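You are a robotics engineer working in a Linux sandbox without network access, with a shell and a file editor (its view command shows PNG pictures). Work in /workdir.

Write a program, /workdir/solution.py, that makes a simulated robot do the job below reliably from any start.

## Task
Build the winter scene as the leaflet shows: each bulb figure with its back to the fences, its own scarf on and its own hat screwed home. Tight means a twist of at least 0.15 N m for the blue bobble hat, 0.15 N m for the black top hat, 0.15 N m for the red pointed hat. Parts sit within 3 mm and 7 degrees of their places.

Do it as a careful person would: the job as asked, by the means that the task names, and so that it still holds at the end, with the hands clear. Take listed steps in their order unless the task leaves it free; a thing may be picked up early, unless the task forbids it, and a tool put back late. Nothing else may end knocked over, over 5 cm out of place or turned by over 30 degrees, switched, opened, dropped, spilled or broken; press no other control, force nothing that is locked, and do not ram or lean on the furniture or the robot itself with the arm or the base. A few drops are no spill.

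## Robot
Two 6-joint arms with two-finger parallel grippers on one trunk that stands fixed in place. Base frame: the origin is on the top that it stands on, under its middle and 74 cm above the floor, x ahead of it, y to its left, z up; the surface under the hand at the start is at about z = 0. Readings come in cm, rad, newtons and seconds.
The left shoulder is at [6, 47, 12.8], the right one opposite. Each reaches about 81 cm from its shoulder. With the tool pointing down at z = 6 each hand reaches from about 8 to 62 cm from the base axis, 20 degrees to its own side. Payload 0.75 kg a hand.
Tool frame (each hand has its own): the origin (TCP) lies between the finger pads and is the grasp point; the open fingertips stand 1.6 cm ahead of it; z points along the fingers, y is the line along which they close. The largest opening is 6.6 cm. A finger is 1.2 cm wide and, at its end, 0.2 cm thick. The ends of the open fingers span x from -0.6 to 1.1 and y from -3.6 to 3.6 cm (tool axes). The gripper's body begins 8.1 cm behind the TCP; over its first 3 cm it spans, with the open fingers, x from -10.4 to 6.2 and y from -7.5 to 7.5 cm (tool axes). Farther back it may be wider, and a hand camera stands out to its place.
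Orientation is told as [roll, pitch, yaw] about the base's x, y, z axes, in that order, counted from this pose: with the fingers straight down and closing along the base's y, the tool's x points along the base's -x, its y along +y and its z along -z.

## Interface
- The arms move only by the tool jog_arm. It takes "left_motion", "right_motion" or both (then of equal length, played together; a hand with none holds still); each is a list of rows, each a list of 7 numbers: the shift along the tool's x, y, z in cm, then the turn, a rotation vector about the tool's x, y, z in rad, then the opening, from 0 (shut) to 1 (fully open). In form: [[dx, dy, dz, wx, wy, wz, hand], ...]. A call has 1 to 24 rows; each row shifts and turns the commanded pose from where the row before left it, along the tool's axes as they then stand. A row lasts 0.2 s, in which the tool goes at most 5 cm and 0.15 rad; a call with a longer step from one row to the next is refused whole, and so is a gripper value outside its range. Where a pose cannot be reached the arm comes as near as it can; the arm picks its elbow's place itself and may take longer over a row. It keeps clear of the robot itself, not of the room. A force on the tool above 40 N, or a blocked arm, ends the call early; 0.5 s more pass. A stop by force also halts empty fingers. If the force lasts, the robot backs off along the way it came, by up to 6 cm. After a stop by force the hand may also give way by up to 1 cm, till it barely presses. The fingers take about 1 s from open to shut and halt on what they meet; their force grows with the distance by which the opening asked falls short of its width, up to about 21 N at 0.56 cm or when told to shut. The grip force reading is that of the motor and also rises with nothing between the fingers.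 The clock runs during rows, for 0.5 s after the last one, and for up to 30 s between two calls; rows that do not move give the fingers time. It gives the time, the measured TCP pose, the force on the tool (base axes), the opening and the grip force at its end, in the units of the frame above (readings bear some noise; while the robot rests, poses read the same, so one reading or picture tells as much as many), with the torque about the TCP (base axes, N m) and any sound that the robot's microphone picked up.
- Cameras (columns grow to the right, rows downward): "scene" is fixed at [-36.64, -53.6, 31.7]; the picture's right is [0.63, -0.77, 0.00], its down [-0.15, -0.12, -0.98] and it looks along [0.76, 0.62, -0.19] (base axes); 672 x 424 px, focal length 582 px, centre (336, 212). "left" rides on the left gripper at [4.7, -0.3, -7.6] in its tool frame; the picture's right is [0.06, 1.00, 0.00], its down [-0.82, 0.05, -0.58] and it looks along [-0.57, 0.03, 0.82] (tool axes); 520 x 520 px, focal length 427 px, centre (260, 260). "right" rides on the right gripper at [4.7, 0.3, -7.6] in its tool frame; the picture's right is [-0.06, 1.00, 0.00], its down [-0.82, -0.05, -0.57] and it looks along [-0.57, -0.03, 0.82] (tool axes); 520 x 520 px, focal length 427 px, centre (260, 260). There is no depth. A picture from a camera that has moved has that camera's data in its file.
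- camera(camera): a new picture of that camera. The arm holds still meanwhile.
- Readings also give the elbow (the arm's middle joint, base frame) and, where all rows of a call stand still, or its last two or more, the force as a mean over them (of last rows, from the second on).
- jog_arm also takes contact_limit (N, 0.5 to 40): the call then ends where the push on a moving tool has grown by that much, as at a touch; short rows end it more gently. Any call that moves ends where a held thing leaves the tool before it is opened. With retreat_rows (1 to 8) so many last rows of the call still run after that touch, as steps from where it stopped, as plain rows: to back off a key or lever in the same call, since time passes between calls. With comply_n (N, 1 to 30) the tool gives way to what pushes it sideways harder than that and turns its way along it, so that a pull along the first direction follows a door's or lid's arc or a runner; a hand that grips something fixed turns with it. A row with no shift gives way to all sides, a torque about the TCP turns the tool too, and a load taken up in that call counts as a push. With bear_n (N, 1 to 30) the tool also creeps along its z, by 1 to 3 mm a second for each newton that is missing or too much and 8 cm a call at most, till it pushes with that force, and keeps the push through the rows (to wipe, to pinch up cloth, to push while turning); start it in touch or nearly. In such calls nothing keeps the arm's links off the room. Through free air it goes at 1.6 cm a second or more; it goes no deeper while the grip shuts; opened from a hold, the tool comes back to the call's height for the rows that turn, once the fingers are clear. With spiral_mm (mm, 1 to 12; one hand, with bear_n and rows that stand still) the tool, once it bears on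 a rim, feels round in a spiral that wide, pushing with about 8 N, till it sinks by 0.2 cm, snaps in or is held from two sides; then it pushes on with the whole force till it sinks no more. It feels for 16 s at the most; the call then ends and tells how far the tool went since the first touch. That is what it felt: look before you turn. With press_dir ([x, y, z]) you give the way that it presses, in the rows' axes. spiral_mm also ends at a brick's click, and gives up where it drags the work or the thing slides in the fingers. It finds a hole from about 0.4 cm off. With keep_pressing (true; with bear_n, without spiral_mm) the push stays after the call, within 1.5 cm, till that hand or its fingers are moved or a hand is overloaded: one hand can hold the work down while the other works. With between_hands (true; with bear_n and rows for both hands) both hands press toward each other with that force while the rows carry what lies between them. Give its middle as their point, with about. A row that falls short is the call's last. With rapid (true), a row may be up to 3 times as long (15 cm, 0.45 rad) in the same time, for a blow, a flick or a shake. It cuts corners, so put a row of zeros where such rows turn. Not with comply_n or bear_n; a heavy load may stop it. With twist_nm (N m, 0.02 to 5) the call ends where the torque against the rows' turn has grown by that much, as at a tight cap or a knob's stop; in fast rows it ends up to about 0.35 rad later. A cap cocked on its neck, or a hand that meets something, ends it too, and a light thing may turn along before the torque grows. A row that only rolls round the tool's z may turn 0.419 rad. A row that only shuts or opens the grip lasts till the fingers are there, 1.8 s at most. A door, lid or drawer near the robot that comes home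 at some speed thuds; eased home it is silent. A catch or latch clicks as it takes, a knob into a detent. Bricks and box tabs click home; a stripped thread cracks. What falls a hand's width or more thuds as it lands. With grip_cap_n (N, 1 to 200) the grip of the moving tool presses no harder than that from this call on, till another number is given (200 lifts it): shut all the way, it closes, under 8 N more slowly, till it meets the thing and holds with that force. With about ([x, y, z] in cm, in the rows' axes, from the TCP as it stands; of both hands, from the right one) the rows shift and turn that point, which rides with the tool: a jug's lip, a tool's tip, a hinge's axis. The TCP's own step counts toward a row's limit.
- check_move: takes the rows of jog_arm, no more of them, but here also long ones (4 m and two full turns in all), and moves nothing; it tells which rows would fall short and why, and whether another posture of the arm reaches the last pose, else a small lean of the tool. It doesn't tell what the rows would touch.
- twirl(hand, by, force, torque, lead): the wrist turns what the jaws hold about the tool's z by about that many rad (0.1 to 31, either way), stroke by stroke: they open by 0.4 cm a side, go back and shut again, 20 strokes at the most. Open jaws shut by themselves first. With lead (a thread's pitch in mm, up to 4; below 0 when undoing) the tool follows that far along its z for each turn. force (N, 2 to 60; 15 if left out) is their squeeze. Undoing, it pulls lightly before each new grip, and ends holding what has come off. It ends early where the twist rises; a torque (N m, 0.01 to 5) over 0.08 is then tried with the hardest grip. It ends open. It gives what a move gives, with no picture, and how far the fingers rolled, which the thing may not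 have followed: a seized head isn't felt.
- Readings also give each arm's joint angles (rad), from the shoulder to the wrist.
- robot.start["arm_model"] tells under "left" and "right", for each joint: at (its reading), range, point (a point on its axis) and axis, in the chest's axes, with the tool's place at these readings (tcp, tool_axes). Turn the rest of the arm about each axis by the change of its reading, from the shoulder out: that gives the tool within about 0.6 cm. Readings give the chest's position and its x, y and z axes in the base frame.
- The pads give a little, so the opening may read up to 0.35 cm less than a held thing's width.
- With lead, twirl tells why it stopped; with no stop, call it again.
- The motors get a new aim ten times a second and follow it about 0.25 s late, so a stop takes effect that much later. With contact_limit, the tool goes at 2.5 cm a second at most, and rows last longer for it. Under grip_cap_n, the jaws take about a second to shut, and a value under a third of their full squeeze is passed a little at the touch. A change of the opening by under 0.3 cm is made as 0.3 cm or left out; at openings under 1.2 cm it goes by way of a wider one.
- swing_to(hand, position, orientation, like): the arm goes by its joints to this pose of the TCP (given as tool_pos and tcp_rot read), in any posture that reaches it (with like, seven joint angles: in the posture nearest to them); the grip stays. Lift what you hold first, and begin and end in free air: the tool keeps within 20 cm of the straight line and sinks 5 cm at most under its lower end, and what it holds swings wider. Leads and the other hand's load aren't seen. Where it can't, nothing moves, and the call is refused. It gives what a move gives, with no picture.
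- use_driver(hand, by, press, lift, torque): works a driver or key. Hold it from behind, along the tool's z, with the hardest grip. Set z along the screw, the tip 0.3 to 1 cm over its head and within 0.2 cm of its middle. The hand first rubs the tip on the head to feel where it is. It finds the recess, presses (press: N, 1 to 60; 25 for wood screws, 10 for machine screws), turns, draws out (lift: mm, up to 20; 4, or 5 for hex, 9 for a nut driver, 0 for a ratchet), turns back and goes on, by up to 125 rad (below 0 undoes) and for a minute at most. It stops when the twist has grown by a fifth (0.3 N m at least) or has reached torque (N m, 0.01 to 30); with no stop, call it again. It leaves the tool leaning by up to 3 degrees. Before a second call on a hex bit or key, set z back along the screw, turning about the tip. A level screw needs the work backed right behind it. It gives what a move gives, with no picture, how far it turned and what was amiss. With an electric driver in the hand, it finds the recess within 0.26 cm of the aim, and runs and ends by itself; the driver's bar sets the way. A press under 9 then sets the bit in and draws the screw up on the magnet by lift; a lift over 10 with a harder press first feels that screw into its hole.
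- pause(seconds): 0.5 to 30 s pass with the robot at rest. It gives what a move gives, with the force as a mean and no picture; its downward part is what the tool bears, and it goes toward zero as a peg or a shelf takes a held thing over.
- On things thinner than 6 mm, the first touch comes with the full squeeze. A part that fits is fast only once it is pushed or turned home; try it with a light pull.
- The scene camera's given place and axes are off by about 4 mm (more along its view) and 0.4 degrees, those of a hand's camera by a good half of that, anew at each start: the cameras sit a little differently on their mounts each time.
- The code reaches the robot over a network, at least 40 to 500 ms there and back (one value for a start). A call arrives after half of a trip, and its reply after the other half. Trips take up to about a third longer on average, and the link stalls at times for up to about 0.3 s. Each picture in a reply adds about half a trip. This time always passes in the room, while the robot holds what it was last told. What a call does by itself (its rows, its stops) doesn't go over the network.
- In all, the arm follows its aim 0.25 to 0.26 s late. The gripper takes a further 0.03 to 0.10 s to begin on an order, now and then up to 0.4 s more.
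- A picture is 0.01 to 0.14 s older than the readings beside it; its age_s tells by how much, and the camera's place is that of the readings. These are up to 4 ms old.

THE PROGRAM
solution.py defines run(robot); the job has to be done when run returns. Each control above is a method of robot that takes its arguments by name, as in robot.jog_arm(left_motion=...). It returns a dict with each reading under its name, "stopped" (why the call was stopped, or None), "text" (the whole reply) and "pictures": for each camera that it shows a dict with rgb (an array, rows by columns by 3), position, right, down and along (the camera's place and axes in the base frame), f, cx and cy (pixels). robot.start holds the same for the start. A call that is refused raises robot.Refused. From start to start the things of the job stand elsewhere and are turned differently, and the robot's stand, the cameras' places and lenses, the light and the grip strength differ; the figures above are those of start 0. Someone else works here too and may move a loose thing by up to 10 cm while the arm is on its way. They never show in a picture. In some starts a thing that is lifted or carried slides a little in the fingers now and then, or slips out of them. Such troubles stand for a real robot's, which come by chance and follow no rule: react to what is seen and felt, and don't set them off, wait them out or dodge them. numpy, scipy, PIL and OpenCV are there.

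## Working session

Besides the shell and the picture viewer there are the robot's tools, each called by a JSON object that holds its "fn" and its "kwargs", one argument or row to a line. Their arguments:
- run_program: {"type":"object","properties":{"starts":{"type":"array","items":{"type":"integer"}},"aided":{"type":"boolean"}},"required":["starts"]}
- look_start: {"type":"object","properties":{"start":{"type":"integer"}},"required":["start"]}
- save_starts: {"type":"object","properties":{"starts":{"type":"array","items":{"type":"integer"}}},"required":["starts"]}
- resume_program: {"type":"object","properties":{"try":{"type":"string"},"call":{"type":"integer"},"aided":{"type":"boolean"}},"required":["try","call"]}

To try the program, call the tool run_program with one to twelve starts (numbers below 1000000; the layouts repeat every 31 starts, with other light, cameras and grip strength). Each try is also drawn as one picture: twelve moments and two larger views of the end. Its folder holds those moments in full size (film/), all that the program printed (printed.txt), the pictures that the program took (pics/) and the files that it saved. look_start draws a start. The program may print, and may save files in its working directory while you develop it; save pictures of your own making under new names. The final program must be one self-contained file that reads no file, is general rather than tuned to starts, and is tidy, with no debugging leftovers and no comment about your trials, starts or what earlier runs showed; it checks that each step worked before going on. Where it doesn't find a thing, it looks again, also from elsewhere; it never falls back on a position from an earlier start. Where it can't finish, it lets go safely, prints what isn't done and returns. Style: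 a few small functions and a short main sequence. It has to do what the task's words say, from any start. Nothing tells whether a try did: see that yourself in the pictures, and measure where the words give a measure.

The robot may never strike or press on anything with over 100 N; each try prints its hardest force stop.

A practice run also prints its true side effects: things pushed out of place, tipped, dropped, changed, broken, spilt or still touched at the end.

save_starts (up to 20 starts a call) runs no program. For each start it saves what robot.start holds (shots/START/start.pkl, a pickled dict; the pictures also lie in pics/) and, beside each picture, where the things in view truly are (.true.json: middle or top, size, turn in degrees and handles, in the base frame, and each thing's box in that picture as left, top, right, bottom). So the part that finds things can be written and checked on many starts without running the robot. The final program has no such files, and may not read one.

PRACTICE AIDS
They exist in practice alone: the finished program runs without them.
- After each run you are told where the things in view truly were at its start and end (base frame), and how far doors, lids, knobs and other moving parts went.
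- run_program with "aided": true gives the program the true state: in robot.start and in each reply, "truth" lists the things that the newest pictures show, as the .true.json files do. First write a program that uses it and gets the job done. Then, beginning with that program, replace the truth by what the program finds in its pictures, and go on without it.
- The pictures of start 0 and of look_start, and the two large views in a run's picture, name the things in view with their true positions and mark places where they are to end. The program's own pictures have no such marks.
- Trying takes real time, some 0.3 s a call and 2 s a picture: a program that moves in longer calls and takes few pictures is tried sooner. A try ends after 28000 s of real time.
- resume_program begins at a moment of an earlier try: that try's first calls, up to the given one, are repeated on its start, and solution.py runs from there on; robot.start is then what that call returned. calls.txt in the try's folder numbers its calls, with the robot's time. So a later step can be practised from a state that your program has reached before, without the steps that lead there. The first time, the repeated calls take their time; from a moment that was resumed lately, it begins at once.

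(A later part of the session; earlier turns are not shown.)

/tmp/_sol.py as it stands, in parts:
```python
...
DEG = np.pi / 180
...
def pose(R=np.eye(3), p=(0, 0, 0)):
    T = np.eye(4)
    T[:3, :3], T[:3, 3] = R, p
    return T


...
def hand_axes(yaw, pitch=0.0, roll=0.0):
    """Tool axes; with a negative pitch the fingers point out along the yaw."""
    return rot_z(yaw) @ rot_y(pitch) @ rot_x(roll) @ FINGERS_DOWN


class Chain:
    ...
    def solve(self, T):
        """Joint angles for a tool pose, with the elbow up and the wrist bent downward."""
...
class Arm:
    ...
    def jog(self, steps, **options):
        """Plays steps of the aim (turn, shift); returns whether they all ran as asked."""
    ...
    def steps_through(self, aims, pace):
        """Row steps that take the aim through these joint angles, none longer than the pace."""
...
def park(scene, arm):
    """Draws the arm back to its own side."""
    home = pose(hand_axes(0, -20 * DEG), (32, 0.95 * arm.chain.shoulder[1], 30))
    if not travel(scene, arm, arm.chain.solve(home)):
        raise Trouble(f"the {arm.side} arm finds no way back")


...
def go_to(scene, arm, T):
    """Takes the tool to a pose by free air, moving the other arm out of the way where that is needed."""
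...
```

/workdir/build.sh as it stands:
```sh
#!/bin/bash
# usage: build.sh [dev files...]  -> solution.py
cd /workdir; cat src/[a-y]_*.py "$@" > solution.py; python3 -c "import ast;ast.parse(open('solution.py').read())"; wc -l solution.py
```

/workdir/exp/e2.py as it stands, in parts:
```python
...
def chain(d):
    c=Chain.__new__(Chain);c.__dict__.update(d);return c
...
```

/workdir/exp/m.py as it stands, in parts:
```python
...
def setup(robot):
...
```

```bash
cd /workdir && cat src/f_move.py src/g_find.py src/h_job.py src/i_scene.py
```

```text
# ---------------------------------------------------------------- moving among things

def gap_between(moving, fixed, enough=5.0, floor=0.0):
    """The least distance from the moving pieces to the fixed ones and the floor, up to what is enough."""
    for shape, T in moving:
        middle = carry(T, shape.middle)
        near = [(s, S) for s, S in fixed if length(carry(S, s.middle) - middle) < s.radius + shape.radius + enough]
        points = carry(T, shape.points)
        enough = min(enough, points[:, 2].min() - (0 if shape is LIMB else floor))
        for other, S in near:
            local = (points - S[:3, 3]) @ S[:3, :3]
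            local = local[(np.abs(local - other.middle) < other.half + max(enough, 0)).all(1)]
            enough = min(enough, other.distance(local).min(initial=enough))
    return enough


def straight(chain, A, B, step=1.0):
    """Joint angles along the straight way between two tool poses."""
    way = step_between(A, B)
    count = 1 + int(max(length(way[3:]) / step, length(way[:3]) / 0.1))
    return [chain.solve(nudged(A, way * (k + 1) / count)) for k in range(count)]


def joint_distance(a, b):
    """About the longest way that a point of the hand travels between two postures."""
    return length((a - b) * [50, 50, 40, 22, 22, 11])


def route(arm, goal, obstacles, margin=2.5, height=11.0):
    """Postures that lead to the goal by free air: clear of the obstacles and well above the table."""
    ends = [arm.q, goal]
    rooms = [gap_between(arm.pieces(q), obstacles, margin, height - margin) for q in ends]

    def free(q):
        need = min(margin, *(room - 0.1 + 0.15 * joint_distance(q, end) for room, end in zip(rooms, ends)))
        return gap_between(arm.pieces(q), obstacles, margin, height - margin) >= need

    def open_way(a, b):
        shares = np.linspace(0, 1, 2 + int(joint_distance(a, b) / 2.5))[1:]
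        return all(free(a + (b - a) * s) for s in np.random.default_rng(0).permutation(shares))

    def stops_near(q):
        """The posture itself, then ever more raised and drawn back ones that can be reached from it."""
        yield q
        T, inward = arm.chain.tool(q), unit(arm.chain.shoulder - arm.chain.tool(q)[:3, 3]) * [1, 1, 0]
        for up, back, tip in ((6, 0, 0), (6, 4, 0), (12, 5, 0), (12, 0, 0.4), (12, 12, 0), (20, 10, 0.4), (2, 12, 0), (25, 20, 0.5)):
            stop = arm.reach(pose(rot(tip * np.cross(UP, inward)) @ T[:3, :3], T[:3, 3] + up * UP + back * inward))
            if stop is not None and open_way(q, stop):
                yield stop

    firsts, lasts = [], []
    for first, last in itertools.zip_longest(stops_near(ends[0]), stops_near(goal)):
        known = len(firsts), len(lasts)
        firsts += [] if first is None else [first]
        lasts += [] if last is None else [last]
        for (i, a), (j, b) in itertools.product(enumerate(firsts), enumerate(lasts)):
            if (i >= known[0] or j >= known[1]) and open_way(a, b):
                return [a] * (i > 0) + [b] * (j > 0) + [goal]
    return None


def travel(scene, arm, goal):
    """Takes the arm to a posture by free air; returns whether there was a way."""
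    stops = route(arm, goal, scene.obstacles(arm))
    if stops is None:
        return False
    if not arm.follow([q for stop in stops for q in (stop, stop)], still=1):
        raise Trouble(f"the {arm.side} arm was stopped on its way")
    return True


def park(scene, arm):
    """Draws the arm back to its own side."""
    home = pose(hand_axes(0, -20 * DEG), (32, 0.95 * arm.chain.shoulder[1], 30))
    if not travel(scene, arm, arm.chain.solve(home)):
        raise Trouble(f"the {arm.side} arm finds no way back")


def viewpoints(arm, target, distance):
    """Postures, with the camera's place, that have the target just clear of the fingertips."""
    sight = carry(arm.lens, distance * unit(np.array([0, -0.22, 1.0])))
    for yaw, pitch, roll in grid(np.arange(0, 360, 20), np.arange(-75, 76, 15), (-20, 0, 20)) * DEG:
        R = hand_axes(yaw, pitch, roll)
        T = pose(R, target - R @ sight)
        q = arm.reach(T)
        if q is not None:
            yield q, carry(T, arm.lens[:3, 3])


def look(scene, arm, points, distances=(30,), slope=60 * DEG, earlier=(), without=()):
    """Takes a picture of the points from a clear place, looking down at about the slope and unlike the earlier views."""
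    points = np.atleast_2d(points)
    target, obstacles, options = points.mean(0), scene.obstacles(arm), []
    screens = scene.screens(arm, without)
    for rank, distance in enumerate(distances):
        for q, eye in viewpoints(arm, target, distance):
            way = unit(eye - target)
            likeness = sum(np.exp(-(length(way - unit(view.eye - target)) / 0.7) ** 2) for view in earlier)
            cost = 2 * (np.arcsin(way[2]) - slope) ** 2 + 1.5 * likeness + 0.15 * rank + joint_distance(q, arm.q) / 300
            options.append((cost, q, eye))
    options.sort(key=lambda option: option[0])
    good = []
    for cost, q, eye in options:
        if len(good) > 3 and cost > sorted(c for c, _ in good)[3]:
            break
        covered = hidden(eye, points, screens).mean()
        if covered < 0.8 and gap_between(arm.pieces(q), obstacles, 2.5, 5) >= 2.5:
            good.append((cost + 3 * covered, q))
    for _, q in sorted(good, key=lambda option: option[0]):
        if travel(scene, arm, q):
            return scene.picture(arm)
    return None


# ---------------------------------------------------------------- finding things

RANDOM = np.random.default_rng(1)


def likeness(shape, poses, views, count=100, edge=1.0):
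    """For each pose, up to 1: how well the shape's paints fill its outline in the views, and end there.

    Each view comes with a mask of what counts in it.
    """
    points, paints = (column[:, :1 + (edge > 0), :count] for column in shape.looks)
    R, p = poses[:, :3, :3], poses[:, :3, 3]
    middles, total, seen = R @ shape.middle + p, np.zeros(len(poses)), np.zeros(len(poses))
    for view, mask in views:
        k = np.flatnonzero(view.shows(middles) & (length(middles - view.eye) < 50 + shape.radius))
        side = (np.einsum("hi,hij->hj", view.eye - middles[k], R[k]) @ SIDES.T).argmax(1)
        cells = view.cells(points[side] @ R[k, None].swapaxes(2, 3) + p[k, None, None])
        counts = mask.take(cells)
        odds = view.odds.take(cells + paints[side] * mask.size)
        inside, beside = (odds[:, 0] * counts[:, 0]).mean(1), (np.maximum(odds[:, -1], 0) * counts[:, -1]).sum(1)
        share = counts[:, 0].mean(1)
        total[k] += np.maximum(inside - edge * share * (beside + 2) / (counts[:, -1].sum(1) + 4), -0.3)
        seen[k] += share
    return total / (seen + 1.2)


def jostled(poses, shape, spread):
    """The poses, each tilted, turned and moved at random about the shape's middle."""
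    steps = RANDOM.normal(size=(len(poses), 6)) * spread
    moved = poses.copy()
    moved[:, :3, :3] = Rotation.from_rotvec(steps[:, :3]).as_matrix() @ poses[:, :3, :3]
    moved[:, :3, 3] += steps[:, 3:] + (poses - moved)[:, :3, :3] @ shape.middle
    return moved


def climb(shape, poses, views, spread, tries, count):
    """Each pose replaced by the likeliest of some near it; best first, with their likenesses."""
    around = np.array([poses] + [jostled(poses, shape, spread) for _ in range(tries)])
    scores = likeness(shape, around.reshape(-1, 4, 4), views, count).reshape(tries + 1, -1)
    order = np.argsort(-scores.max(0))
    return around[scores.argmax(0)[order], order], scores.max(0)[order]


def distinct(shape, poses, count, apart):
    """The first poses that differ from one another in place or in the way that they point."""
    marks = np.c_[poses[:, :3, :3] @ shape.middle + poses[:, :3, 3], 2 * apart * poses[:, :3, 2]]
    return poses[np.sort(np.unique(np.round(marks / apart), axis=0, return_index=True)[1])[:count]]


def search(shape, rests, views, spots, spread):
    """Likely poses of a shape, best first, with their likenesses: each way to rest is tried at each spot."""
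    poses = np.repeat(rests, len(spots), 0)
    poses[:, :3, 3] += np.tile(spots, (len(rests), 1))
    scores = np.concatenate([likeness(shape, some, views, 10, 0) for some in np.array_split(poses, 1 + len(poses) // 9000)])
    poses = poses[np.argsort(-scores)[:2500]]
    for kept, tries, count, size in ((2500, 1, 20, 1), (400, 6, 30, 1), (120, 10, 50, 0.8), (40, 16, 100, 0.6),
                                     (16, 30, 100, 0.4), (12, 30, 100, 0.3), (12, 30, 100, 0.2)):
        poses, scores = climb(shape, distinct(shape, poses, kept, 3 * spread[3] / size ** 0.5), views, size * spread, tries, count)
    return poses, scores


def resting(shape, tilts, turns, rolls=(0,)):
    """Poses of the shape at these angles in degrees, with its middle over the origin and its lowest point at z = 0."""
    poses = []
    for turn, tilt, roll in grid(turns, tilts, rolls) * DEG:
        R = rot_z(turn) @ rot_x(tilt) @ rot_z(roll)
        poses.append(pose(R, [*-(R @ shape.middle)[:2], -(shape.points @ R[2]).min()]))
    return poses


def face_turn(shape, T, views, turns):
    """Of these turns about its own axis, the one that best puts a figure's marks where the pictures show them."""
    points, paints, grounds = map(np.array, zip(*shape.marks))
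    spots = np.array([carry(T @ pose(rot_z(turn)), points) for turn in turns])
    outward = unit(spots - carry(T, points * [0, 0, 1] - [0, 0, 0.5]))
    scores = np.zeros(len(turns))
    for view in views:
        cells, size = view.cells(spots), view.odds[0].size
        mark, ground = view.odds.take(cells + paints * size), view.odds.take(cells + grounds * size)
        facing = np.clip(3 * (unit(view.eye - spots) * outward).sum(-1) - 0.8, 0, 1)
        scores += (facing * (2 * np.maximum(mark - np.maximum(ground, -0.5), 0) - 0.3 * np.maximum(ground, 0))).mean(1)
    return turns[scores.argmax()], scores.max()


def turn_to_face(shape, fit, views, others):
    """A figure's fit, turned so that its face is right and then fitted again, by its foot."""
    turn, fit.face = face_turn(shape, fit.pose, views, np.arange(-180, 180, 3) * DEG)
    T = fit.pose @ pose(rot_z(turn))
    again = fit_outline(shape, T, views, doubt(0.07, 0.2, 0.05), others, (4, 3, 2, 2))
    again.face = fit.face
    return again


def best_views(views, point, count):
    return sorted((v for v in views if v.shows(point[None])[0]), key=lambda v: length(v.eye - point))[:count]


def find(thing, views, others, near=None, reach=12.0):
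    """The fit of a thing at its likeliest pose, or None; the other pieces are known to be something else."""
    shape, large = thing.shape, thing.shape.radius > 10
    step, heights = (3, (0,)) if large else (1.4, (0.2, 1.2))
    spots = grid(np.arange(12, 68, step), np.arange(-52, 62, step), heights)
    if near is not None:
        spots = spots[length(spots[:, :2] - near[:2]) < reach]
    rests = resting(shape, (0,), thing.turns) + resting(shape, thing.tilts, range(0, 360, 30), thing.turns[:2 if shape.marks else 1])
    spread = np.array([0, 0, 0.08, 1, 1, 0] if large else [0.08, 0.08, 0.15, 0.4, 0.4, 0.4])
    masked = [(view, view.unexplained(others + view.robot)) for view in views]
    poses, _ = search(shape, rests, masked, spots, spread)
    fits = []
    for T in distinct(shape, poses, 4, 5 * spread[3]):
        best = best_views(views, carry(T, shape.middle), 5)
        if best:
            fit = fit_outline(shape, T, best, doubt(0.05, 1, 0.001, 0.02) if large else doubt(0.2, 0.5), others, (8, 6, 4, 3, 2))
            fit = turn_to_face(shape, fit, best, others) if shape.marks else fit
            fit.likeness = likeness(shape, fit.pose[None], masked)[0]
            fits.append(fit)
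    return max(fits, key=lambda fit: fit.merit, default=None)


def add_rails(boards, views):
    """Tells the two boards apart, and which way round they lie, by the edges of their rails."""
    def best_fit(shape, T):
        seen = best_views(views, T[:3, 3], 8)
        fits = [fit_outline(shape, T @ pose(rot_z(k * np.pi / 2)), seen, doubt(0.05, 1, 0.001, 0.02), (), (8, 5, 3, 2)) for k in range(4)]
        return max(fits, key=lambda fit: fit.support)

    fits = {(k, shape): best_fit(shape, board.pose) for k, board in enumerate(boards) for shape in (FIGURE_BOARD, HAT_BOARD)}
    order = max(itertools.permutations((FIGURE_BOARD, HAT_BOARD)), key=lambda shapes: sum(fits[key].support for key in enumerate(shapes)))
    for (k, shape), board in zip(enumerate(order), boards):
        board.shape, board.pose = shape, fits[k, shape].pose
    return [round(f.support, 2) for f in fits.values()]


# ---------------------------------------------------------------- the job

@dataclass(eq=False)
class Thing:
    """Something on the table. Angles are in degrees: the turns that look different, and the tilts at which it may lie."""
    name: str
    shape: Shape
    turns: tuple = (0,)
    tilts: tuple = ()
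    pinch: float = 0.0  # the height at which the fingers take it
    width: float = 0.0  # its width there
    depth: float = 0.0  # how far it goes down into or over its place
    pose: np.ndarray = None
    merit: float = 0.0

    @property
    def middle(self):
        return carry(self.pose, self.shape.middle)


def things_of_the_job():
    figure = dict(turns=(0, 180, 90, 270), tilts=(104,), pinch=10.2, width=2.6, depth=1.4)
    ring, cap = dict(pinch=0.75, width=5.6, depth=5.0), dict(pinch=1.4, width=3.35, depth=2.0)
    return {thing.name: thing for thing in (
        Thing("leaflet", LEAFLET, tuple(range(0, 360, 15))),
        *(Thing(f"{which} board", BOARD, tuple(range(0, 180, 15))) for which in ("first", "second")),
        *(Thing(f"{paint} scarf", scarf(paint), **ring) for paint in ("red", "purple", "yellow")),
        Thing("bobble hat", BOBBLE_HAT, tilts=(100,), **cap), Thing("pointed hat", POINTED_HAT, tilts=(108,), **cap),
        *(Thing(f"{which} tree", TREE, tilts=(75, 102), pinch=3.35, width=3.95, depth=1.4) for which in ("first", "second")),
        Thing("elf", ELF, **figure), Thing("snowman", SNOWMAN, **figure), Thing("penguin", PENGUIN, **figure),
        Thing("top hat", TOP_HAT, tilts=(97,), **cap),
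        *(Thing(f"{which} fence", FENCE, tuple(range(0, 180, 15)), (90,), pinch=3.3, width=0.75, depth=1.4)
          for which in ("first", "second")))}


WALLS = Shape(box((-30, 90), (67, 70), (0, 70)), box((76, 80), 70, (0, 70)), spacing=20)
UNSEEN = Shape(box((15, 70), 70, (0, 13)), box((52, 80), 70, (0, 30)), spacing=20)


class Scene:
    """What is known of the arms and of the things on the table."""

    def __init__(self, robot):
        self.robot, self.arms = robot, [Arm(robot, side) for side in ("left", "right")]
        self.things, self.plaque = things_of_the_job(), Thing("plaque", PLAQUE)
        self.room = [(shape, np.eye(4)) for shape in (TRUNK, WALLS, UNSEEN)]

    def other(self, arm):
        return self.arms[arm is self.arms[0]]

    def pieces(self, without=()):
        """The shapes and poses of what stands on the table."""
        left_out = [*without, *(arm.load for arm in self.arms)]
        return [(t.shape, t.pose) for t in (self.plaque, *self.things.values()) if t.pose is not None and t not in left_out]

    def obstacles(self, arm, without=()):
        return self.room + self.pieces(without) + self.other(arm).pieces()

    def screens(self, arm, without=()):
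        """What may hide things from this arm's camera."""
        mate = self.other(arm)
        return self.pieces(without) + mate.pieces()[:5 if mate.load in without else None]

    def picture(self, arm):
        view = arm.picture()
        bases = [(ARM_BASE, shift(*a.chain.shoulder[:2])) for a in self.arms]
        view.robot = self.other(arm).pieces()[:5] + arm.pieces()[3:5] + bases
        return view
```

```bash
cd /workdir && cat src/j_hands.py exp/dbg.py exp/m.py exp/m1.py exp/t4.py dev.py
```

```text
# ---------------------------------------------------------------- taking and placing

PAD = 0.8  # how far ahead of the TCP the fingers pinch


def grip_for(thing, azimuth, pitch):
    """The thing's pose in the tool's frame when it is pinched across its axis."""
    return inv(shift(z=thing.pinch) @ pose(hand_axes(azimuth, pitch)) @ shift(z=-PAD))


def jaws_for(thing):
    return min(thing.width + 1.8, OPENING)


def backed_off(thing, T, grip):
    """The tool's pose from which open fingers come straight onto the thing, or to which they leave it."""
    points = carry(grip, thing.shape.points)
    return T @ shift(z=points[np.abs(points[:, 0]) < 1.6, 2].min() - 2.4)


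def postures_at(arm, thing, place, grip):
    """The arm's postures that hold the thing at the place and over it, and that are backed off; None if out of reach."""
    T = place @ inv(grip)
    postures = []
    for S in (T, shift(z=min(thing.depth, 4) + 1.2) @ T, backed_off(thing, T, grip)):
        postures.append(arm.reach(S))
        if postures[-1] is None or np.abs(postures[-1] - postures[0]).max() > 0.9:
            return None
    return postures


def strain(arm, postures):
    """A cost for a leaning hand and for joints near their ends."""
    tilt = np.pi - lean(arm.chain.tool(postures[0]))
    return 0.6 * tilt ** 2 + 4 * max(0.4 - min(map(arm.chain.slack, postures)), 0) ** 2


def crowding(arm, thing, postures, obstacles):
    """A cost for how near the open hand comes to other things; infinite if it would touch."""
    at, _, off = postures
    cost = 0
    for q in (at, (at + off) / 2, off):
        hand, *fingers, upper, fore = arm.pieces(q, jaws_for(thing))[:5]
        tips, body = gap_between(fingers, obstacles, 1.2), gap_between([hand, upper, fore], obstacles, 3.0)
        if tips < 0.15 or body < 0.8:
            return np.inf
        cost = max(cost, (1.2 - tips) ** 2 + 0.2 * (3 - body) ** 2)
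    return cost


def handy_places(scene, arm, thing, grip, places, count=1):
    """The cheapest of the places at which the arm can hold the thing in this grip, as (cost, place)."""
    options = [(place, postures_at(arm, thing, place, grip)) for place in places]
    options = sorted(((strain(arm, qs), k) for k, (_, qs) in enumerate(options) if qs), key=lambda option: option[0]), options
    obstacles, found = scene.room + scene.pieces([thing]), []
    for cost, k in options[0]:
        if len(found) >= count and cost > found[count - 1][0] - 0.05:
            break
        cost += crowding(arm, thing, options[1][k][1], obstacles)
        if cost < np.inf:
            found = sorted(found + [(cost, options[1][k][0])], key=lambda entry: entry[0])
    return found[:count]


def grips_of(thing):
    """Grips in which the shut fingers touch the thing only where they pinch it, the straightest first."""
    azimuths = (0, 180) if thing.shape is FENCE else range(0, 360, 15)
    for pitch in sorted(range(-90, 91, 10), key=abs):
        fingers = hand_pieces(inv(grip_for(thing, 0, pitch * DEG)), thing.width + 0.3)
        if gap_between(fingers, [(thing.shape, np.eye(4))], 1, -99) > 0:
            yield from ((pitch * DEG, grip_for(thing, azimuth * DEG, pitch * DEG)) for azimuth in azimuths)


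def plan_move(scene, thing, start, places, arms, stiffness=1.0):
    """The cheapest way to take the thing from the start to one of the places, as (cost, arm, grip, place), or None."""
    best, setting = (np.inf,), {}
    for (pitch, grip), arm in itertools.product(grips_of(thing), arms):
        cost = stiffness * abs(pitch)
        taking = cost < best[0] - 0.1 and handy_places(scene, arm, thing, grip, [start])
        if taking and cost + taking[0][0] < best[0] - 0.1:
            put = handy_places(scene, arm, thing, grip, places)
            if put and cost + taking[0][0] + put[0][0] < best[0]:
                best = (cost + taking[0][0] + put[0][0], arm, grip, put[0][1])
    return best if best[0] < np.inf else None


def glide(arm, T, pace=1.0, **options):
    """Moves the tool in a straight line."""
    return arm.follow(straight(arm.chain, arm.tool, T, pace), 1.5 * pace, **options)


def go_to(scene, arm, T):
    """Takes the tool to a pose by free air, moving the other arm out of the way where that is needed."""
    goal = arm.reach(T)
    if goal is None:
        raise Trouble(f"the {arm.side} arm does not reach")
    if gap_between(arm.pieces(goal), scene.other(arm).pieces(), 4, -99) < 4 or not travel(scene, arm, goal):
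        park(scene, scene.other(arm))
        if not travel(scene, arm, goal):
            raise Trouble(f"the {arm.side} arm finds no way")


def take(scene, arm, thing, grip):
    """Picks the thing up and lifts it clear."""
    T = thing.pose @ inv(grip)
    before = backed_off(thing, T, grip)
    arm.set_opening(jaws_for(thing))
    go_to(scene, arm, shift(z=0.5) @ before if arm.reach(shift(z=0.5) @ before) is not None else before)
    arm.settle(before, T, 0.08)
    glide(arm, T, 0.7, still=1)
    arm.set_opening(0)
    arm.load, arm.grip = thing, inv(arm.tool) @ thing.pose
    glide(arm, shift(z=2.6) @ arm.tool, 0.6)


def watch(scene, holder, points, without, count=2):
    """Pictures of the points, from different sides, by the camera of the other arm."""
    observer, views = scene.other(holder), []
    observer.set_opening(OPENING)
    for _ in range(count):
        view = look(scene, observer, points, (19, 24, 30, 38), 28 * DEG, views, without)
        views += [view] if view else []
    return views


def refit(thing, guess, views, others, turn=0.1, move=0.4):
    """The thing's fit near a guess that may be off by about this much."""
    masked = [(view, view.unexplained(view.robot[1:3])) for view in views]
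    poses = np.array([guess])
    for size in (1, 0.7, 0.5, 0.3):
        poses, _ = climb(thing.shape, poses, masked, size * np.array([turn, turn, turn / 2, move, move, move]) / 1.5, 60, 100)
    fits = [fit_outline(thing.shape, guess, views, doubt(2 * turn, 2 * move), others, (9, 7, 5, 4, 3, 2, 2), start)
            for start in (guess, poses[0])]
    return max(fits, key=lambda fit: fit.count)


def refit_plaque(scene, views, others):
    fit = fit_outline(PLAQUE, scene.plaque.pose, views, doubt(0.02, 0.3, 0.0005, 0.01), others, (7, 5, 3, 2, 2))
    return fit

_jog=Arm.jog
def _j(s,steps,**k):
    q0=s.q;ok=_jog(s,steps,**k)
    if not ok:print('JOG',s.side,len(steps),k,'from',q0,'at',s.q,'|',s.reply['stopped'] or s.reply['text'].split('\n')[-3:])
    return ok
Arm.jog=_j

import pickle,sys,os,time
KEY={'purple scarf':'purple','bobble hat':'bobble','pointed hat':'pointed','first tree':'tree','second tree':'tree','first fence':'fence','second fence':'fence','first board':'figure b','second board':'hat board'}
LOG=[];TRUTH={};CAM=[None]
def strip(r):return {k:v for k,v in r.items() if k not in('truth','text','pictures')}
_pic=Scene.picture
def _picture(s,a):
    r=s.robot.camera(camera=a.side);CAM[0]=r;a.picture=lambda:View(a,r['pictures'][a.side]);v=_pic(s,a)
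    pic=dict(r['pictures'][a.side]);pic['rgb']=cv2.imencode('.png',pic['rgb'])[1]
    LOG.append(dict(tag=getattr(s,'tag',''),side=a.side,pic=pic,truth=r.get('truth'),read=strip(a.reply),other=strip(s.other(a).reply)));v.n=len(LOG)-1
    for t in r.get('truth') or []:TRUTH.setdefault(t['name'],{})[tuple(np.round(np.array(t['centre'])/3))]=t
    return v
Scene.picture=_picture
def tr(w):
    return [(t['centre'],t['yaw'],t['tilt']) for t in CAM[0].get('truth') or [] if w in t['name']]
def setup(robot):
    sys.stdout=open('out.txt','w',buffering=1);np.set_printoptions(precision=2,suppress=True,linewidth=170)
    sc=Scene(robot);L,R=sc.arms;pickle.dump(dict(robot.start),open('start.pkl','wb'));key=os.getcwd().split('_start')[-1]
    f=f'/workdir/cal/m{key}.pkl';park(sc,R)
    if os.path.exists(f):c=pickle.load(open(f,'rb'))
    else:
        plaque=None;S=[];c={};sc.tag='cal'
        for a in(L,R):
            seen=[]
            for k in range(8):
                v=look(sc,a,[32,5,0] if plaque is None else plaque[:3,3],(32,38) if plaque is not None else (38,),(65,50,75)[k%3]*DEG,seen)
                if v is None:continue
                seen.append(v);fit=sight_plaque(v,plaque)
                if fit:
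                    S.append((v,inv(v.pose)@fit.pose,fit.information));plaque,each=calibrate(sc.arms,S,fit.pose if plaque is None else plaque)
            c[a.side+'_col']=table_colour(seen,plaque);park(sc,a)
        c.update({a.side:a.errors for a in sc.arms});c['plaque']=plaque
        for t in robot.start['truth']:TRUTH.setdefault(t['name'],{})[tuple(np.round(np.array(t['centre'])/3))]=t
        c['truth']=[t for d in TRUTH.values() for t in d.values()];pickle.dump(c,open(f,'wb'))
    pickle.dump(c,open('cal.pkl','wb'))
    for a in sc.arms:a.assume(c[a.side]);a.table_colour=c[a.side+'_col']
    sc.plaque.pose=c['plaque'];t=[t for t in c['truth'] if 'plaque' in t['name']][0];sc.G=c['plaque']@inv(pose(rot_z(t['yaw']*DEG),[*t['centre'][:2],0]))
    left=list(c['truth']);sc.things['first board'].shape=FIGURE_BOARD;sc.things['second board'].shape=HAT_BOARD
    for th in sc.things.values():
        t=[t for t in left if KEY.get(th.name,th.name) in t['name']]
        if not t:print('no truth',th.name);continue
        t=t[0];left.remove(t);th.tilt=t['tilt'];th.pose=sc.G@pose(rot_z(t['yaw']*DEG),t['centre'])@shift(*-th.shape.middle)
    sc.room=sc.room[:2];print('G',sc.G[:2,3],heading(sc.G)/DEG)
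    return sc
def done():pickle.dump(LOG,open('log.pkl','wb'))
def rel(A,B):
    d=inv(A)@B;return 'd%s tilt %.1f yaw %.1f'%(d[:3,3],lean(d)/DEG,heading(d)/DEG)
def measure(sc,arm,th,also=()):
    T=arm.tool@arm.grip;pts=np.r_[carry(T,th.shape.points[::len(th.shape.points)//12]),[T[:3,3]]*4]
    V=watch(sc,arm,pts,[th]);oth=sc.screens(sc.other(arm),[th,sc.plaque,*also])
    f=refit(th,T,V,oth);p=refit_plaque(sc,V,oth+[(th.shape,f.pose)])
    print(' views',[(v.n,(v.eye-T[:3,3]).round(0)) for v in V],'fit',f.count,round(f.support,2),rel(T,f.pose),'sd',np.sqrt(np.diag(np.linalg.inv(f.information+doubt(1,1))))*[57,57,57,10,10,10])
    print(' plaque',p.count,round(p.support,2),rel(sc.plaque.pose,p.pose),tr('plaque'),tr(th.name.split()[-1]))
    arm.grip=inv(arm.tool)@f.pose;sc.plaque.pose=p.pose
    return V
def let_go(sc,arm,th):
    th.pose=arm.tool@arm.grip;g=arm.grip;arm.set_opening(jaws_for(th));arm.load=None
    glide(arm,backed_off(th,arm.tool,g),.8)
def insert(sc,name,spots,turns):
    th=sc.things[name];t0=time.process_time();sc.tag=name
    goals=lambda:[sc.plaque.pose@pose(rot_z(a*DEG),(*s,1.8-th.depth)) for s in spots for a in turns]
    plan=plan_move(sc,th,th.pose,goals(),sc.arms)
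    if plan is None:print(name,'no plan');return
    cost,arm,grip,goal=plan;print(name,arm.side,round(cost,2),'pitch',180-lean(grip)/DEG,'%.1fs'%(time.process_time()-t0));on=inv(sc.plaque.pose)@goal
    take(sc,arm,th,grip);print(' grip',arm.width,rel(inv(grip),inv(arm.grip)))
    go_to(sc,arm,shift(z=th.depth+1.2)@goal@inv(arm.grip))
    measure(sc,arm,th);goal=sc.plaque.pose@on;T=goal@inv(arm.grip);tip=arm.grip[:3,3]
    arm.settle(shift(z=th.depth+.35)@T,T,.04,tip);print(' settled',rel(goal,arm.tool@arm.grip),arm.read('force'))
    for z in(th.depth-.3,0,-.5):
        glide(arm,shift(z=z)@T,.2,still=1);print(' down',z,rel(goal,arm.tool@arm.grip),arm.read('force'),arm.width)
    sc.picture(sc.other(arm));print(' truth',tr(name.split()[-1]))
    glide(arm,shift(z=.15)@arm.tool,.2);let_go(sc,arm,th);sc.picture(sc.other(arm));print(' truth',tr(name.split()[-1]),tr('plaque'),'goal',carry(inv(sc.G)@goal,th.shape.middle),heading(inv(sc.G)@goal)/DEG,'%.1fs'%(time.process_time()-t0))
def run(robot):
    sc=setup(robot)
    try:
        for k,n in enumerate(('penguin','snowman','elf')):insert(sc,n,[PLAQUE.POCKETS[k]],(0,))
        insert(sc,'first fence',[(-4.7,5)],(0,180));insert(sc,'second fence',[(4.7,5)],(0,180))
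        insert(sc,'first tree',[(-12.5,4)],range(0,360,20));insert(sc,'second tree',[(12.5,4)],range(0,360,20))
    finally:done()
class Scene:
    def __init__(s,robot):
        s.robot=robot;s.arms=[Arm(robot,'left'),Arm(robot,'right')];s.log=[];s.tag=''
        s.fixed=[(TRUNK,np.eye(4)),(Shape(box((15,70),70,(0,13)),box((52,80),70,(0,30)),box((-30,90),(66,70),(0,70)),spacing=5),np.eye(4))]
    def obstacles(s,arm,without=()):
        return s.fixed[:1 if without else 2]+[p for a in s.arms if a is not arm for p in a.pieces()]
    def picture(s,a):
        r=s.robot.camera(camera=a.side);o=[b for b in s.arms if b is not a][0]
        strip=lambda r:{k:v for k,v in r.items() if k not in('truth','text','pictures')}
        pic=dict(r['pictures'][a.side]);v=View(a,pic);pic['rgb']=cv2.imencode('.png',pic['rgb'])[1]
        s.log.append(dict(tag=s.tag,side=a.side,pic=pic,truth=r.get('truth'),read=strip(a.reply),other=strip(o.reply)))
        return v
def run(robot):
    import pickle,sys,time
    sys.stdout=open('out.txt','w',buffering=1);np.set_printoptions(precision=2,suppress=True,linewidth=170)
    sc=Scene(robot);L,R=sc.arms;pickle.dump(dict(robot.start),open('start.pkl','wb'));t0=time.process_time()
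    park(sc,R);plaque=None;S=[]
    for a,g in((L,1),(R,-1)):
        sc.tag='cal';seen=[]
        for k in range(8):
            v=look(sc,a,[32,5,0] if plaque is None else plaque[:3,3],(32,38) if plaque is not None else (38,),(65,50,75)[k%3]*DEG,seen,[1])
            if v is None:print('no view');continue
            seen.append(v);f=sight_plaque(v,plaque)
            print(k,v.eye,a.q,f and(f.count,round(f.support,2)),round(time.process_time()-t0,1))
            if f:
                S.append((v,inv(v.pose)@f.pose,f.information))
                plaque,each=calibrate(sc.arms,S,f.pose if plaque is None else plaque)
        sc.tag='survey'
        for x,y in((26,26),(48,26),(48,46),(26,46)) if g>0 else ((26,-12),(46,-12),(46,-32),(26,-32)):
            seen=[]
            for slope in(70,50):
                v=look(sc,a,[x,y,2],(34,40),slope*DEG,seen,[1])
                if v:seen.append(v);print(x,y,v.eye,round(time.process_time()-t0,1))
        sc.tag='leaflet';look(sc,a,[58,5,8],(46,),35*DEG,[],[1])
        park(sc,a)
    c={a.side:a.errors for a in sc.arms};c['plaque']=plaque
    t=[t for l in sc.log for t in l['truth'] if 'plaque' in t['name']][-1]
    print('cal',len(S),plaque[:2,3]-t['centre'][:2],wrap(heading(plaque)/DEG-t['yaw'],360),each)
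    pickle.dump(c,open('cal.pkl','wb'));pickle.dump(sc.log,open('log.pkl','wb'))
import glob,pickle,sys,time,json,os
import numpy as np
src=''.join(open(f).read() for f in sorted(glob.glob('/workdir/src/[a-y]_*.py')))
open('/tmp/_sol.py','w').write(src)
exec(compile(src,'/tmp/_sol.py','exec'))
from mont import mont
np.set_printoptions(precision=2,suppress=True,linewidth=170)
class Fake:
    def __init__(s,start): s.start=start
def arms_for(start):
    r=Fake(start);return {s:Arm(r,s) for s in('left','right')}
def view_of(A,l):
    a=A[l['side']];a.reply=l['read'];p=dict(l['pic'])
    if p['rgb'].ndim<3:p['rgb']=cv2.imdecode(p['rgb'],1)
    v=View(a,p);o=other(A,l);v.robot=o.pieces()+a.pieces()[3:5]+[(ARM_BASE,shift(6,y)) for y in(47,-47)];return v
def draw(view,pieces,scale=1,im=None,col=(0,255,0),hide=True):
    if im is None: im=cv2.resize(view.rgb[:,:,::-1],None,fx=scale,fy=scale,interpolation=cv2.INTER_CUBIC)
    for shape,T in pieces:
        P,N,_=shape.outline(carry(inv(T),view.eye));W=carry(T,P)
        ok=~hidden(view.eye,W+.12*N@T[:3,:3].T,[(shape,T)]) if hide and shape is not PLAQUE else np.ones(len(W),bool)
        ok&=(W-view.eye)@view.pose[:3,2]>.5
        for u in ((view.pixels(W[ok])+.5)*scale).astype(int):
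            if 0<=u[0]<im.shape[1] and 0<=u[1]<im.shape[0]: im[u[1]:u[1]+1+(scale>1),u[0]:u[0]+1+(scale>1)]=col
    return im
def calib_log(A,log,verbose=True):
    S=[];pl=None
    for l in log:
        v=view_of(A,l);t=time.time();f=sight_plaque(v,pl)
        if f is None:
            if verbose:print('miss')
            continue
        S.append((v,inv(v.pose)@f.pose,f.information));t1=time.time()
        pl,each=calibrate(list(A.values()),S,f.pose if pl is None else pl)
        if verbose:print(l['side'],f.count,round(f.support,2),pl[:2,3],round(heading(pl)/DEG,2),each.max().round(1),round(t1-t,1),round(time.time()-t1,1))
    if verbose:
        for a in A.values():print(a.offsets/DEG,a.mount_error[:3]/DEG,a.mount_error[3:])
    return pl
def load(d,cal=False):
    if not d.startswith('runs') and not os.path.exists(d): d=glob.glob(f'runs/{int(d):03d}_*')[0]
    A=arms_for(pickle.load(open(d+'/start.pkl','rb')));c=pickle.load(open(d+'/cal.pkl','rb'))
    for s in A:A[s].assume(c[s] if len(c[s])>2 else np.r_[c[s][0],c[s][1],np.zeros(5)])
    log=pickle.load(open(d+'/log.pkl','rb'))
    for s in A:
        V=[view_of(A,l) for l in log if l['side']==s and l['tag']=='cal']
        A[s].table_colour=c[s+'_col'] if s+'_col' in c else table_colour(V,c['plaque']) if V else np.array([135,143,143.])
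    return A,[l for l in log if cal or l['tag']!='cal'],c
def other(A,l):
    o=A['left' if l['side']=='right' else 'right'];o.reply=l['other'];return o
def ortho(v,T,ru,rv,ppc=50,gam=.6,step=1):
    us=np.arange(ru[0],ru[1],1/ppc);vs=np.arange(rv[1],rv[0],-1/ppc)
    P=np.zeros((len(vs),len(us),3));P[...,0]=us[None];P[...,2]=vs[:,None]
    u=v.pixels(carry(T,P)).astype(np.float32)
    im=cv2.remap(np.clip((v.rgb[:,:,::-1]/255.)**gam*255,0,255).astype(np.uint8),u,None,cv2.INTER_CUBIC)
    for u in np.arange(np.ceil(ru[0]),ru[1],step):
        x=int((u-ru[0])*ppc);im[::4,min(x,im.shape[1]-1)]=(255,0,255);cv2.putText(im,'%g'%u,(x+2,12),0,.4,(0,0,255))
    for u in np.arange(np.ceil(rv[0]),rv[1],step):
        x=int((rv[1]-u)*ppc);im[min(x,im.shape[0]-1),::4]=(255,0,255);cv2.putText(im,'%g'%u,(2,x-2),0,.4,(0,0,255))
    return im
def facing(v,p):
    d=p-v.eye;return pose(rot_z(np.arctan2(d[1],d[0])-np.pi/2),p)
class Kin:
    """kinematic stand-in"""
    def __init__(s,start):
        s.start=start;s.T={};s.r={k:v for k,v in start.items() if k not in('pictures','arm_model')};s.r['stopped']=None;s.r['text']='';s.calls=0;s.rows=0
        f=Fake(start);s.A={k:Arm(f,k) for k in('left','right')}
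        for k,a in s.A.items():s.T[k]=a.read_pose()
    def jog_arm(s,left_motion=None,right_motion=None,**k):
        s.calls+=1
        for side,rows in(('left',left_motion),('right',right_motion)):
            if rows is None:continue
            for r in rows:
                assert length(r[:3])<=5 and(length(r[3:6])<=.15 or (length(r[3:5])<1e-9 and abs(r[5])<=.419)),r
                s.T[side]=nudged(s.T[side],np.r_[r[3:6],r[:3]]);s.r[side+'_grip_width']=r[6]*6.6;s.rows+=1
            s.r[side+'_tool_pos']=s.T[side][:3,3].copy();s.r[side+'_tcp_rot']=Rotation.from_matrix(s.T[side][:3,:3]@FINGERS_DOWN).as_euler('xyz')
        return dict(s.r)
    def camera(s,camera):
        C=s.T[camera]@s.A[camera].mount;p=dict(s.start['pictures'][camera]);p.update(position=C[:3,3],right=C[:3,0],down=C[:3,1],along=C[:3,2])
        return dict(pictures={camera:p},truth=[])

def truth_of(log):
    T={}
    for l in log:
        for t in l['truth'] or []:T[(t['name'],tuple(np.round(t['centre'])))]=t
    return list(T.values())
SH={'penguin':PENGUIN,'snowman':SNOWMAN,'elf':ELF,'tree':TREE,'fence':FENCE,'yellow scarf':scarf('yellow'),'red scarf':scarf('red'),'purple':scarf('purple'),'bobble':BOBBLE_HAT,'top hat':TOP_HAT,'pointed':POINTED_HAT,'figure b':FIGURE_BOARD,'hat board':HAT_BOARD,'leaflet':LEAFLET}
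def true_things(log,c):
    TT=[t for t in truth_of(log) if 'yaw' in t];t=[t for t in TT if 'plaque' in t['name']][0]
    G=c['plaque']@inv(pose(rot_z(t['yaw']*DEG),[*t['centre'][:2],0]));out=[]
    for t in TT:
        for k,sh in SH.items():
            if k in t['name']:out.append((k,sh,G@pose(rot_z(t['yaw']*DEG),t['centre'])@shift(*-sh.middle),t))
    return out
def true_pose(log,i,c,w,sh,TT=None):
    t=[t for t in c['truth'] if 'plaque' in t['name']][0];G=c['plaque']@inv(pose(rot_z(t['yaw']*DEG),[*t['centre'][:2],0]))
    t=min((t for t in log[i]['truth'] if w in t['name']),key=lambda t:length(np.array(t['centre'])-c['plaque'][:3,3]-[0,0,7])+20*(t['tilt']>30))
    return G@pose(rot_z(t['yaw']*DEG),t['centre'])@shift(*-sh.middle)
def crop(v,pieces,p,r=100,z=2,hide=True):
    im=draw(v,pieces,z,hide=hide);u=(v.pixels(np.array(p))+.5)*z
    up=v.pixels(np.array(p)+UP)-v.pixels(np.array(p));M=cv2.getRotationMatrix2D(tuple(map(float,u)),np.arctan2(up[0],-up[1])/DEG,1);M[:,2]+=r*z-u
    return cv2.warpAffine(im,M,(2*r*z,2*r*z),flags=cv2.INTER_NEAREST)
```

View /workdir/v/a.png

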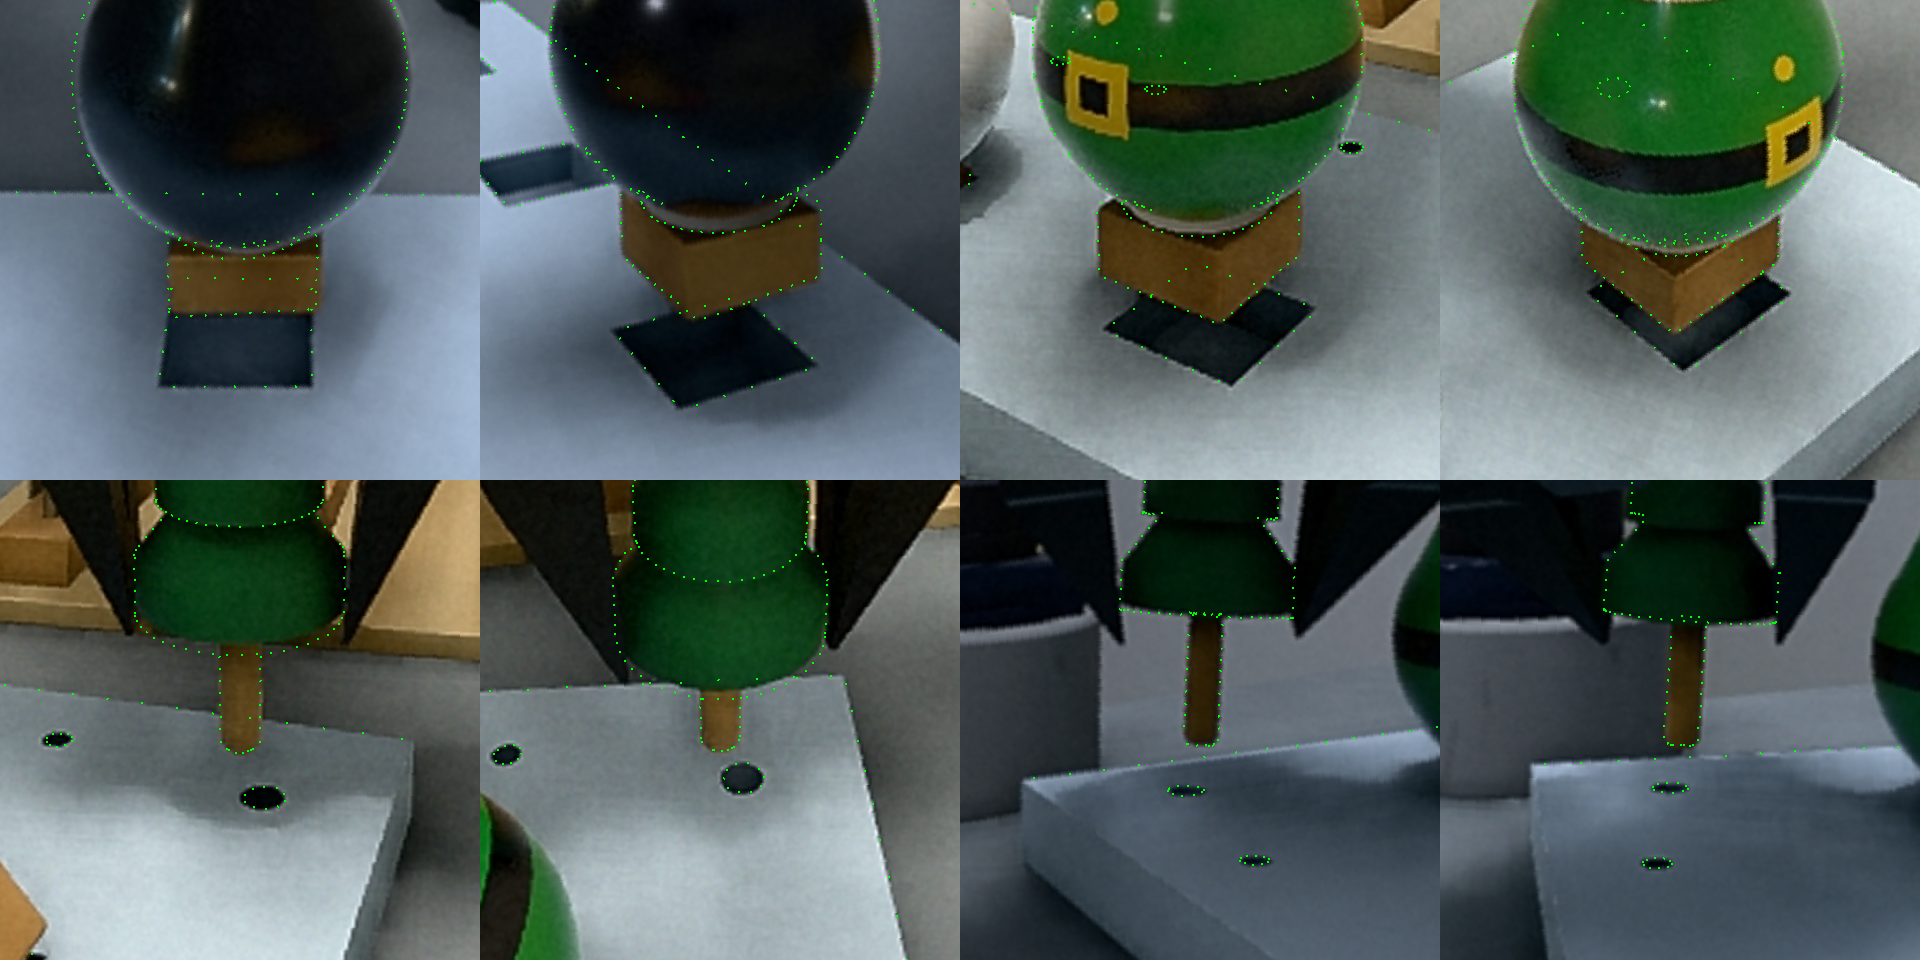

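```bash
cd /workdir && cat > exp/m2.py <<'EOF'
def run(robot):
    sc=setup(robot);np.set_printoptions(precision=3)
    for a,p in zip(sc.arms,((38,10,22),(30,-20,20))):
        T=pose(hand_axes(0.3,-0.1),p);go_to(sc,a,T);goal=a.chain.solve(T)
        a.jog([np.zeros(6)]);aim=a.motors.solve(a.aim)
        print(a.side,'aim-q',(aim-a.q)/DEG)
        for way in (np.array([1,1,1,1,1,1]),-np.array([1,1,1,1,1,1]),np.array([1,-1,1,-1,1,-1])):
            for d in (1.5,0.3,0.2,0.1,0.1,0.05,0.05,0.05,0.02,0.02,0.02,0,0,0.2,0.5):
                q0=a.q;aim=aim+way*d*DEG;a.jog(a.steps_through([aim],3))
                print('step',d,'moved',way*(a.q-q0)/DEG,'lag',way*(aim-a.q)/DEG,a.reply['time_s'])
            print()
        park(sc,a)
EOF
./build.sh exp/dbg.py exp/m.py exp/m2.py
```

```text
1345 solution.py
```

{"fn": "run_program", "kwargs": {
  "starts": [1],
  "aided": true
}}

```text
start 1: the program ran to its end; ended at 93 s after 97 calls; force stops 0; side effects: none; picture: runs/019_start1/film.png
truly, at the start (base frame, cm): pale blue plaque middle [24.3, 2.2, 0.9], turned 169.0 degrees; penguin bulb middle [45.2, 33.8, 6.6], turned -91.0 degrees; yellow scarf ring middle [31.5, -35.9, 2.0], turned 90.0 degrees; snowman bulb middle [45.1, 26.3, 6.6], turned -1.0 degrees; red scarf ring middle [31.6, -20.3, 2.0], turned 90.0 degrees; elf bulb middle [50.8, 44.2, 6.6], turned 68.0 degrees; purple scarf ring middle [31.6, -28.1, 2.0], turned 90.0 degrees; wooden fir tree middle [38.2, 34.9, 5.7], turned -143.0 degrees; craft stick fence middle [29.4, 40.1, 4.0], turned -91.0 degrees; wooden fir tree middle [36.0, 26.0, 5.7], turned 89.0 degrees; craft stick fence middle [29.1, 28.1, 4.0], turned -91.0 degrees; blue bobble hat middle [45.9, -27.9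, 3.1], turned 4.0 degrees; black top hat middle [46.5, -36.0, 2.5], turned 86.0 degrees; red pointed hat middle [46.5, -14.9, 1.7], turned -51.0 degrees; hat board middle [37.6, -28.1, 0.8], turned -90.0 degrees; figure board middle [38.2, 33.9, 1.2], turned -91.0 degrees
truly, at the end (base frame, cm): pale blue plaque middle [24.3, 2.2, 0.9], turned 169.0 degrees; penguin bulb middle [45.2, 33.8, 6.6], turned -91.0 degrees; yellow scarf ring middle [31.5, -35.9, 2.0], turned 90.0 degrees; snowman bulb middle [45.1, 26.3, 6.6], turned -1.0 degrees; red scarf ring middle [31.6, -20.3, 2.0], turned 90.0 degrees; elf bulb middle [50.8, 44.2, 6.6], turned 68.0 degrees; purple scarf ring middle [31.6, -28.1, 2.0], turned 90.0 degrees; wooden fir tree middle [38.2, 34.9, 5.7], turned -143.0 degrees; craft stick fence middle [29.4, 40.1, 4.0], turned -91.0 degrees; wooden fir tree middle [36.0, 26.0, 5.7], turned 89.0 degrees; craft stick fence middle [29.1, 28.1, 4.0], turned -91.0 degrees; blue bobble hat middle [45.9, -27.9, 3.1], turned 4.0 degrees; black top hat middle [46.5, -36.0, 2.5], turned 86.0 degrees; red pointed hat middle [46.5, -14.9, 1.7], turned -51.0 degrees; yellow t-shirt middle [43.2, -51.9, 3.1], its own corners (two of the hem, then the upper outer ends) [[44.3, -55.1, 0.9], [45.0, -52.5, 0.1], [51.8, -46.1, 0.1], [33.2, -54.6, 0.2]], the middle of its top edge [41.5, -47.5, 0.2], 21% lying open; figure board middle [38.2, 33.9, 1.2], turned -91.0 degrees
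```

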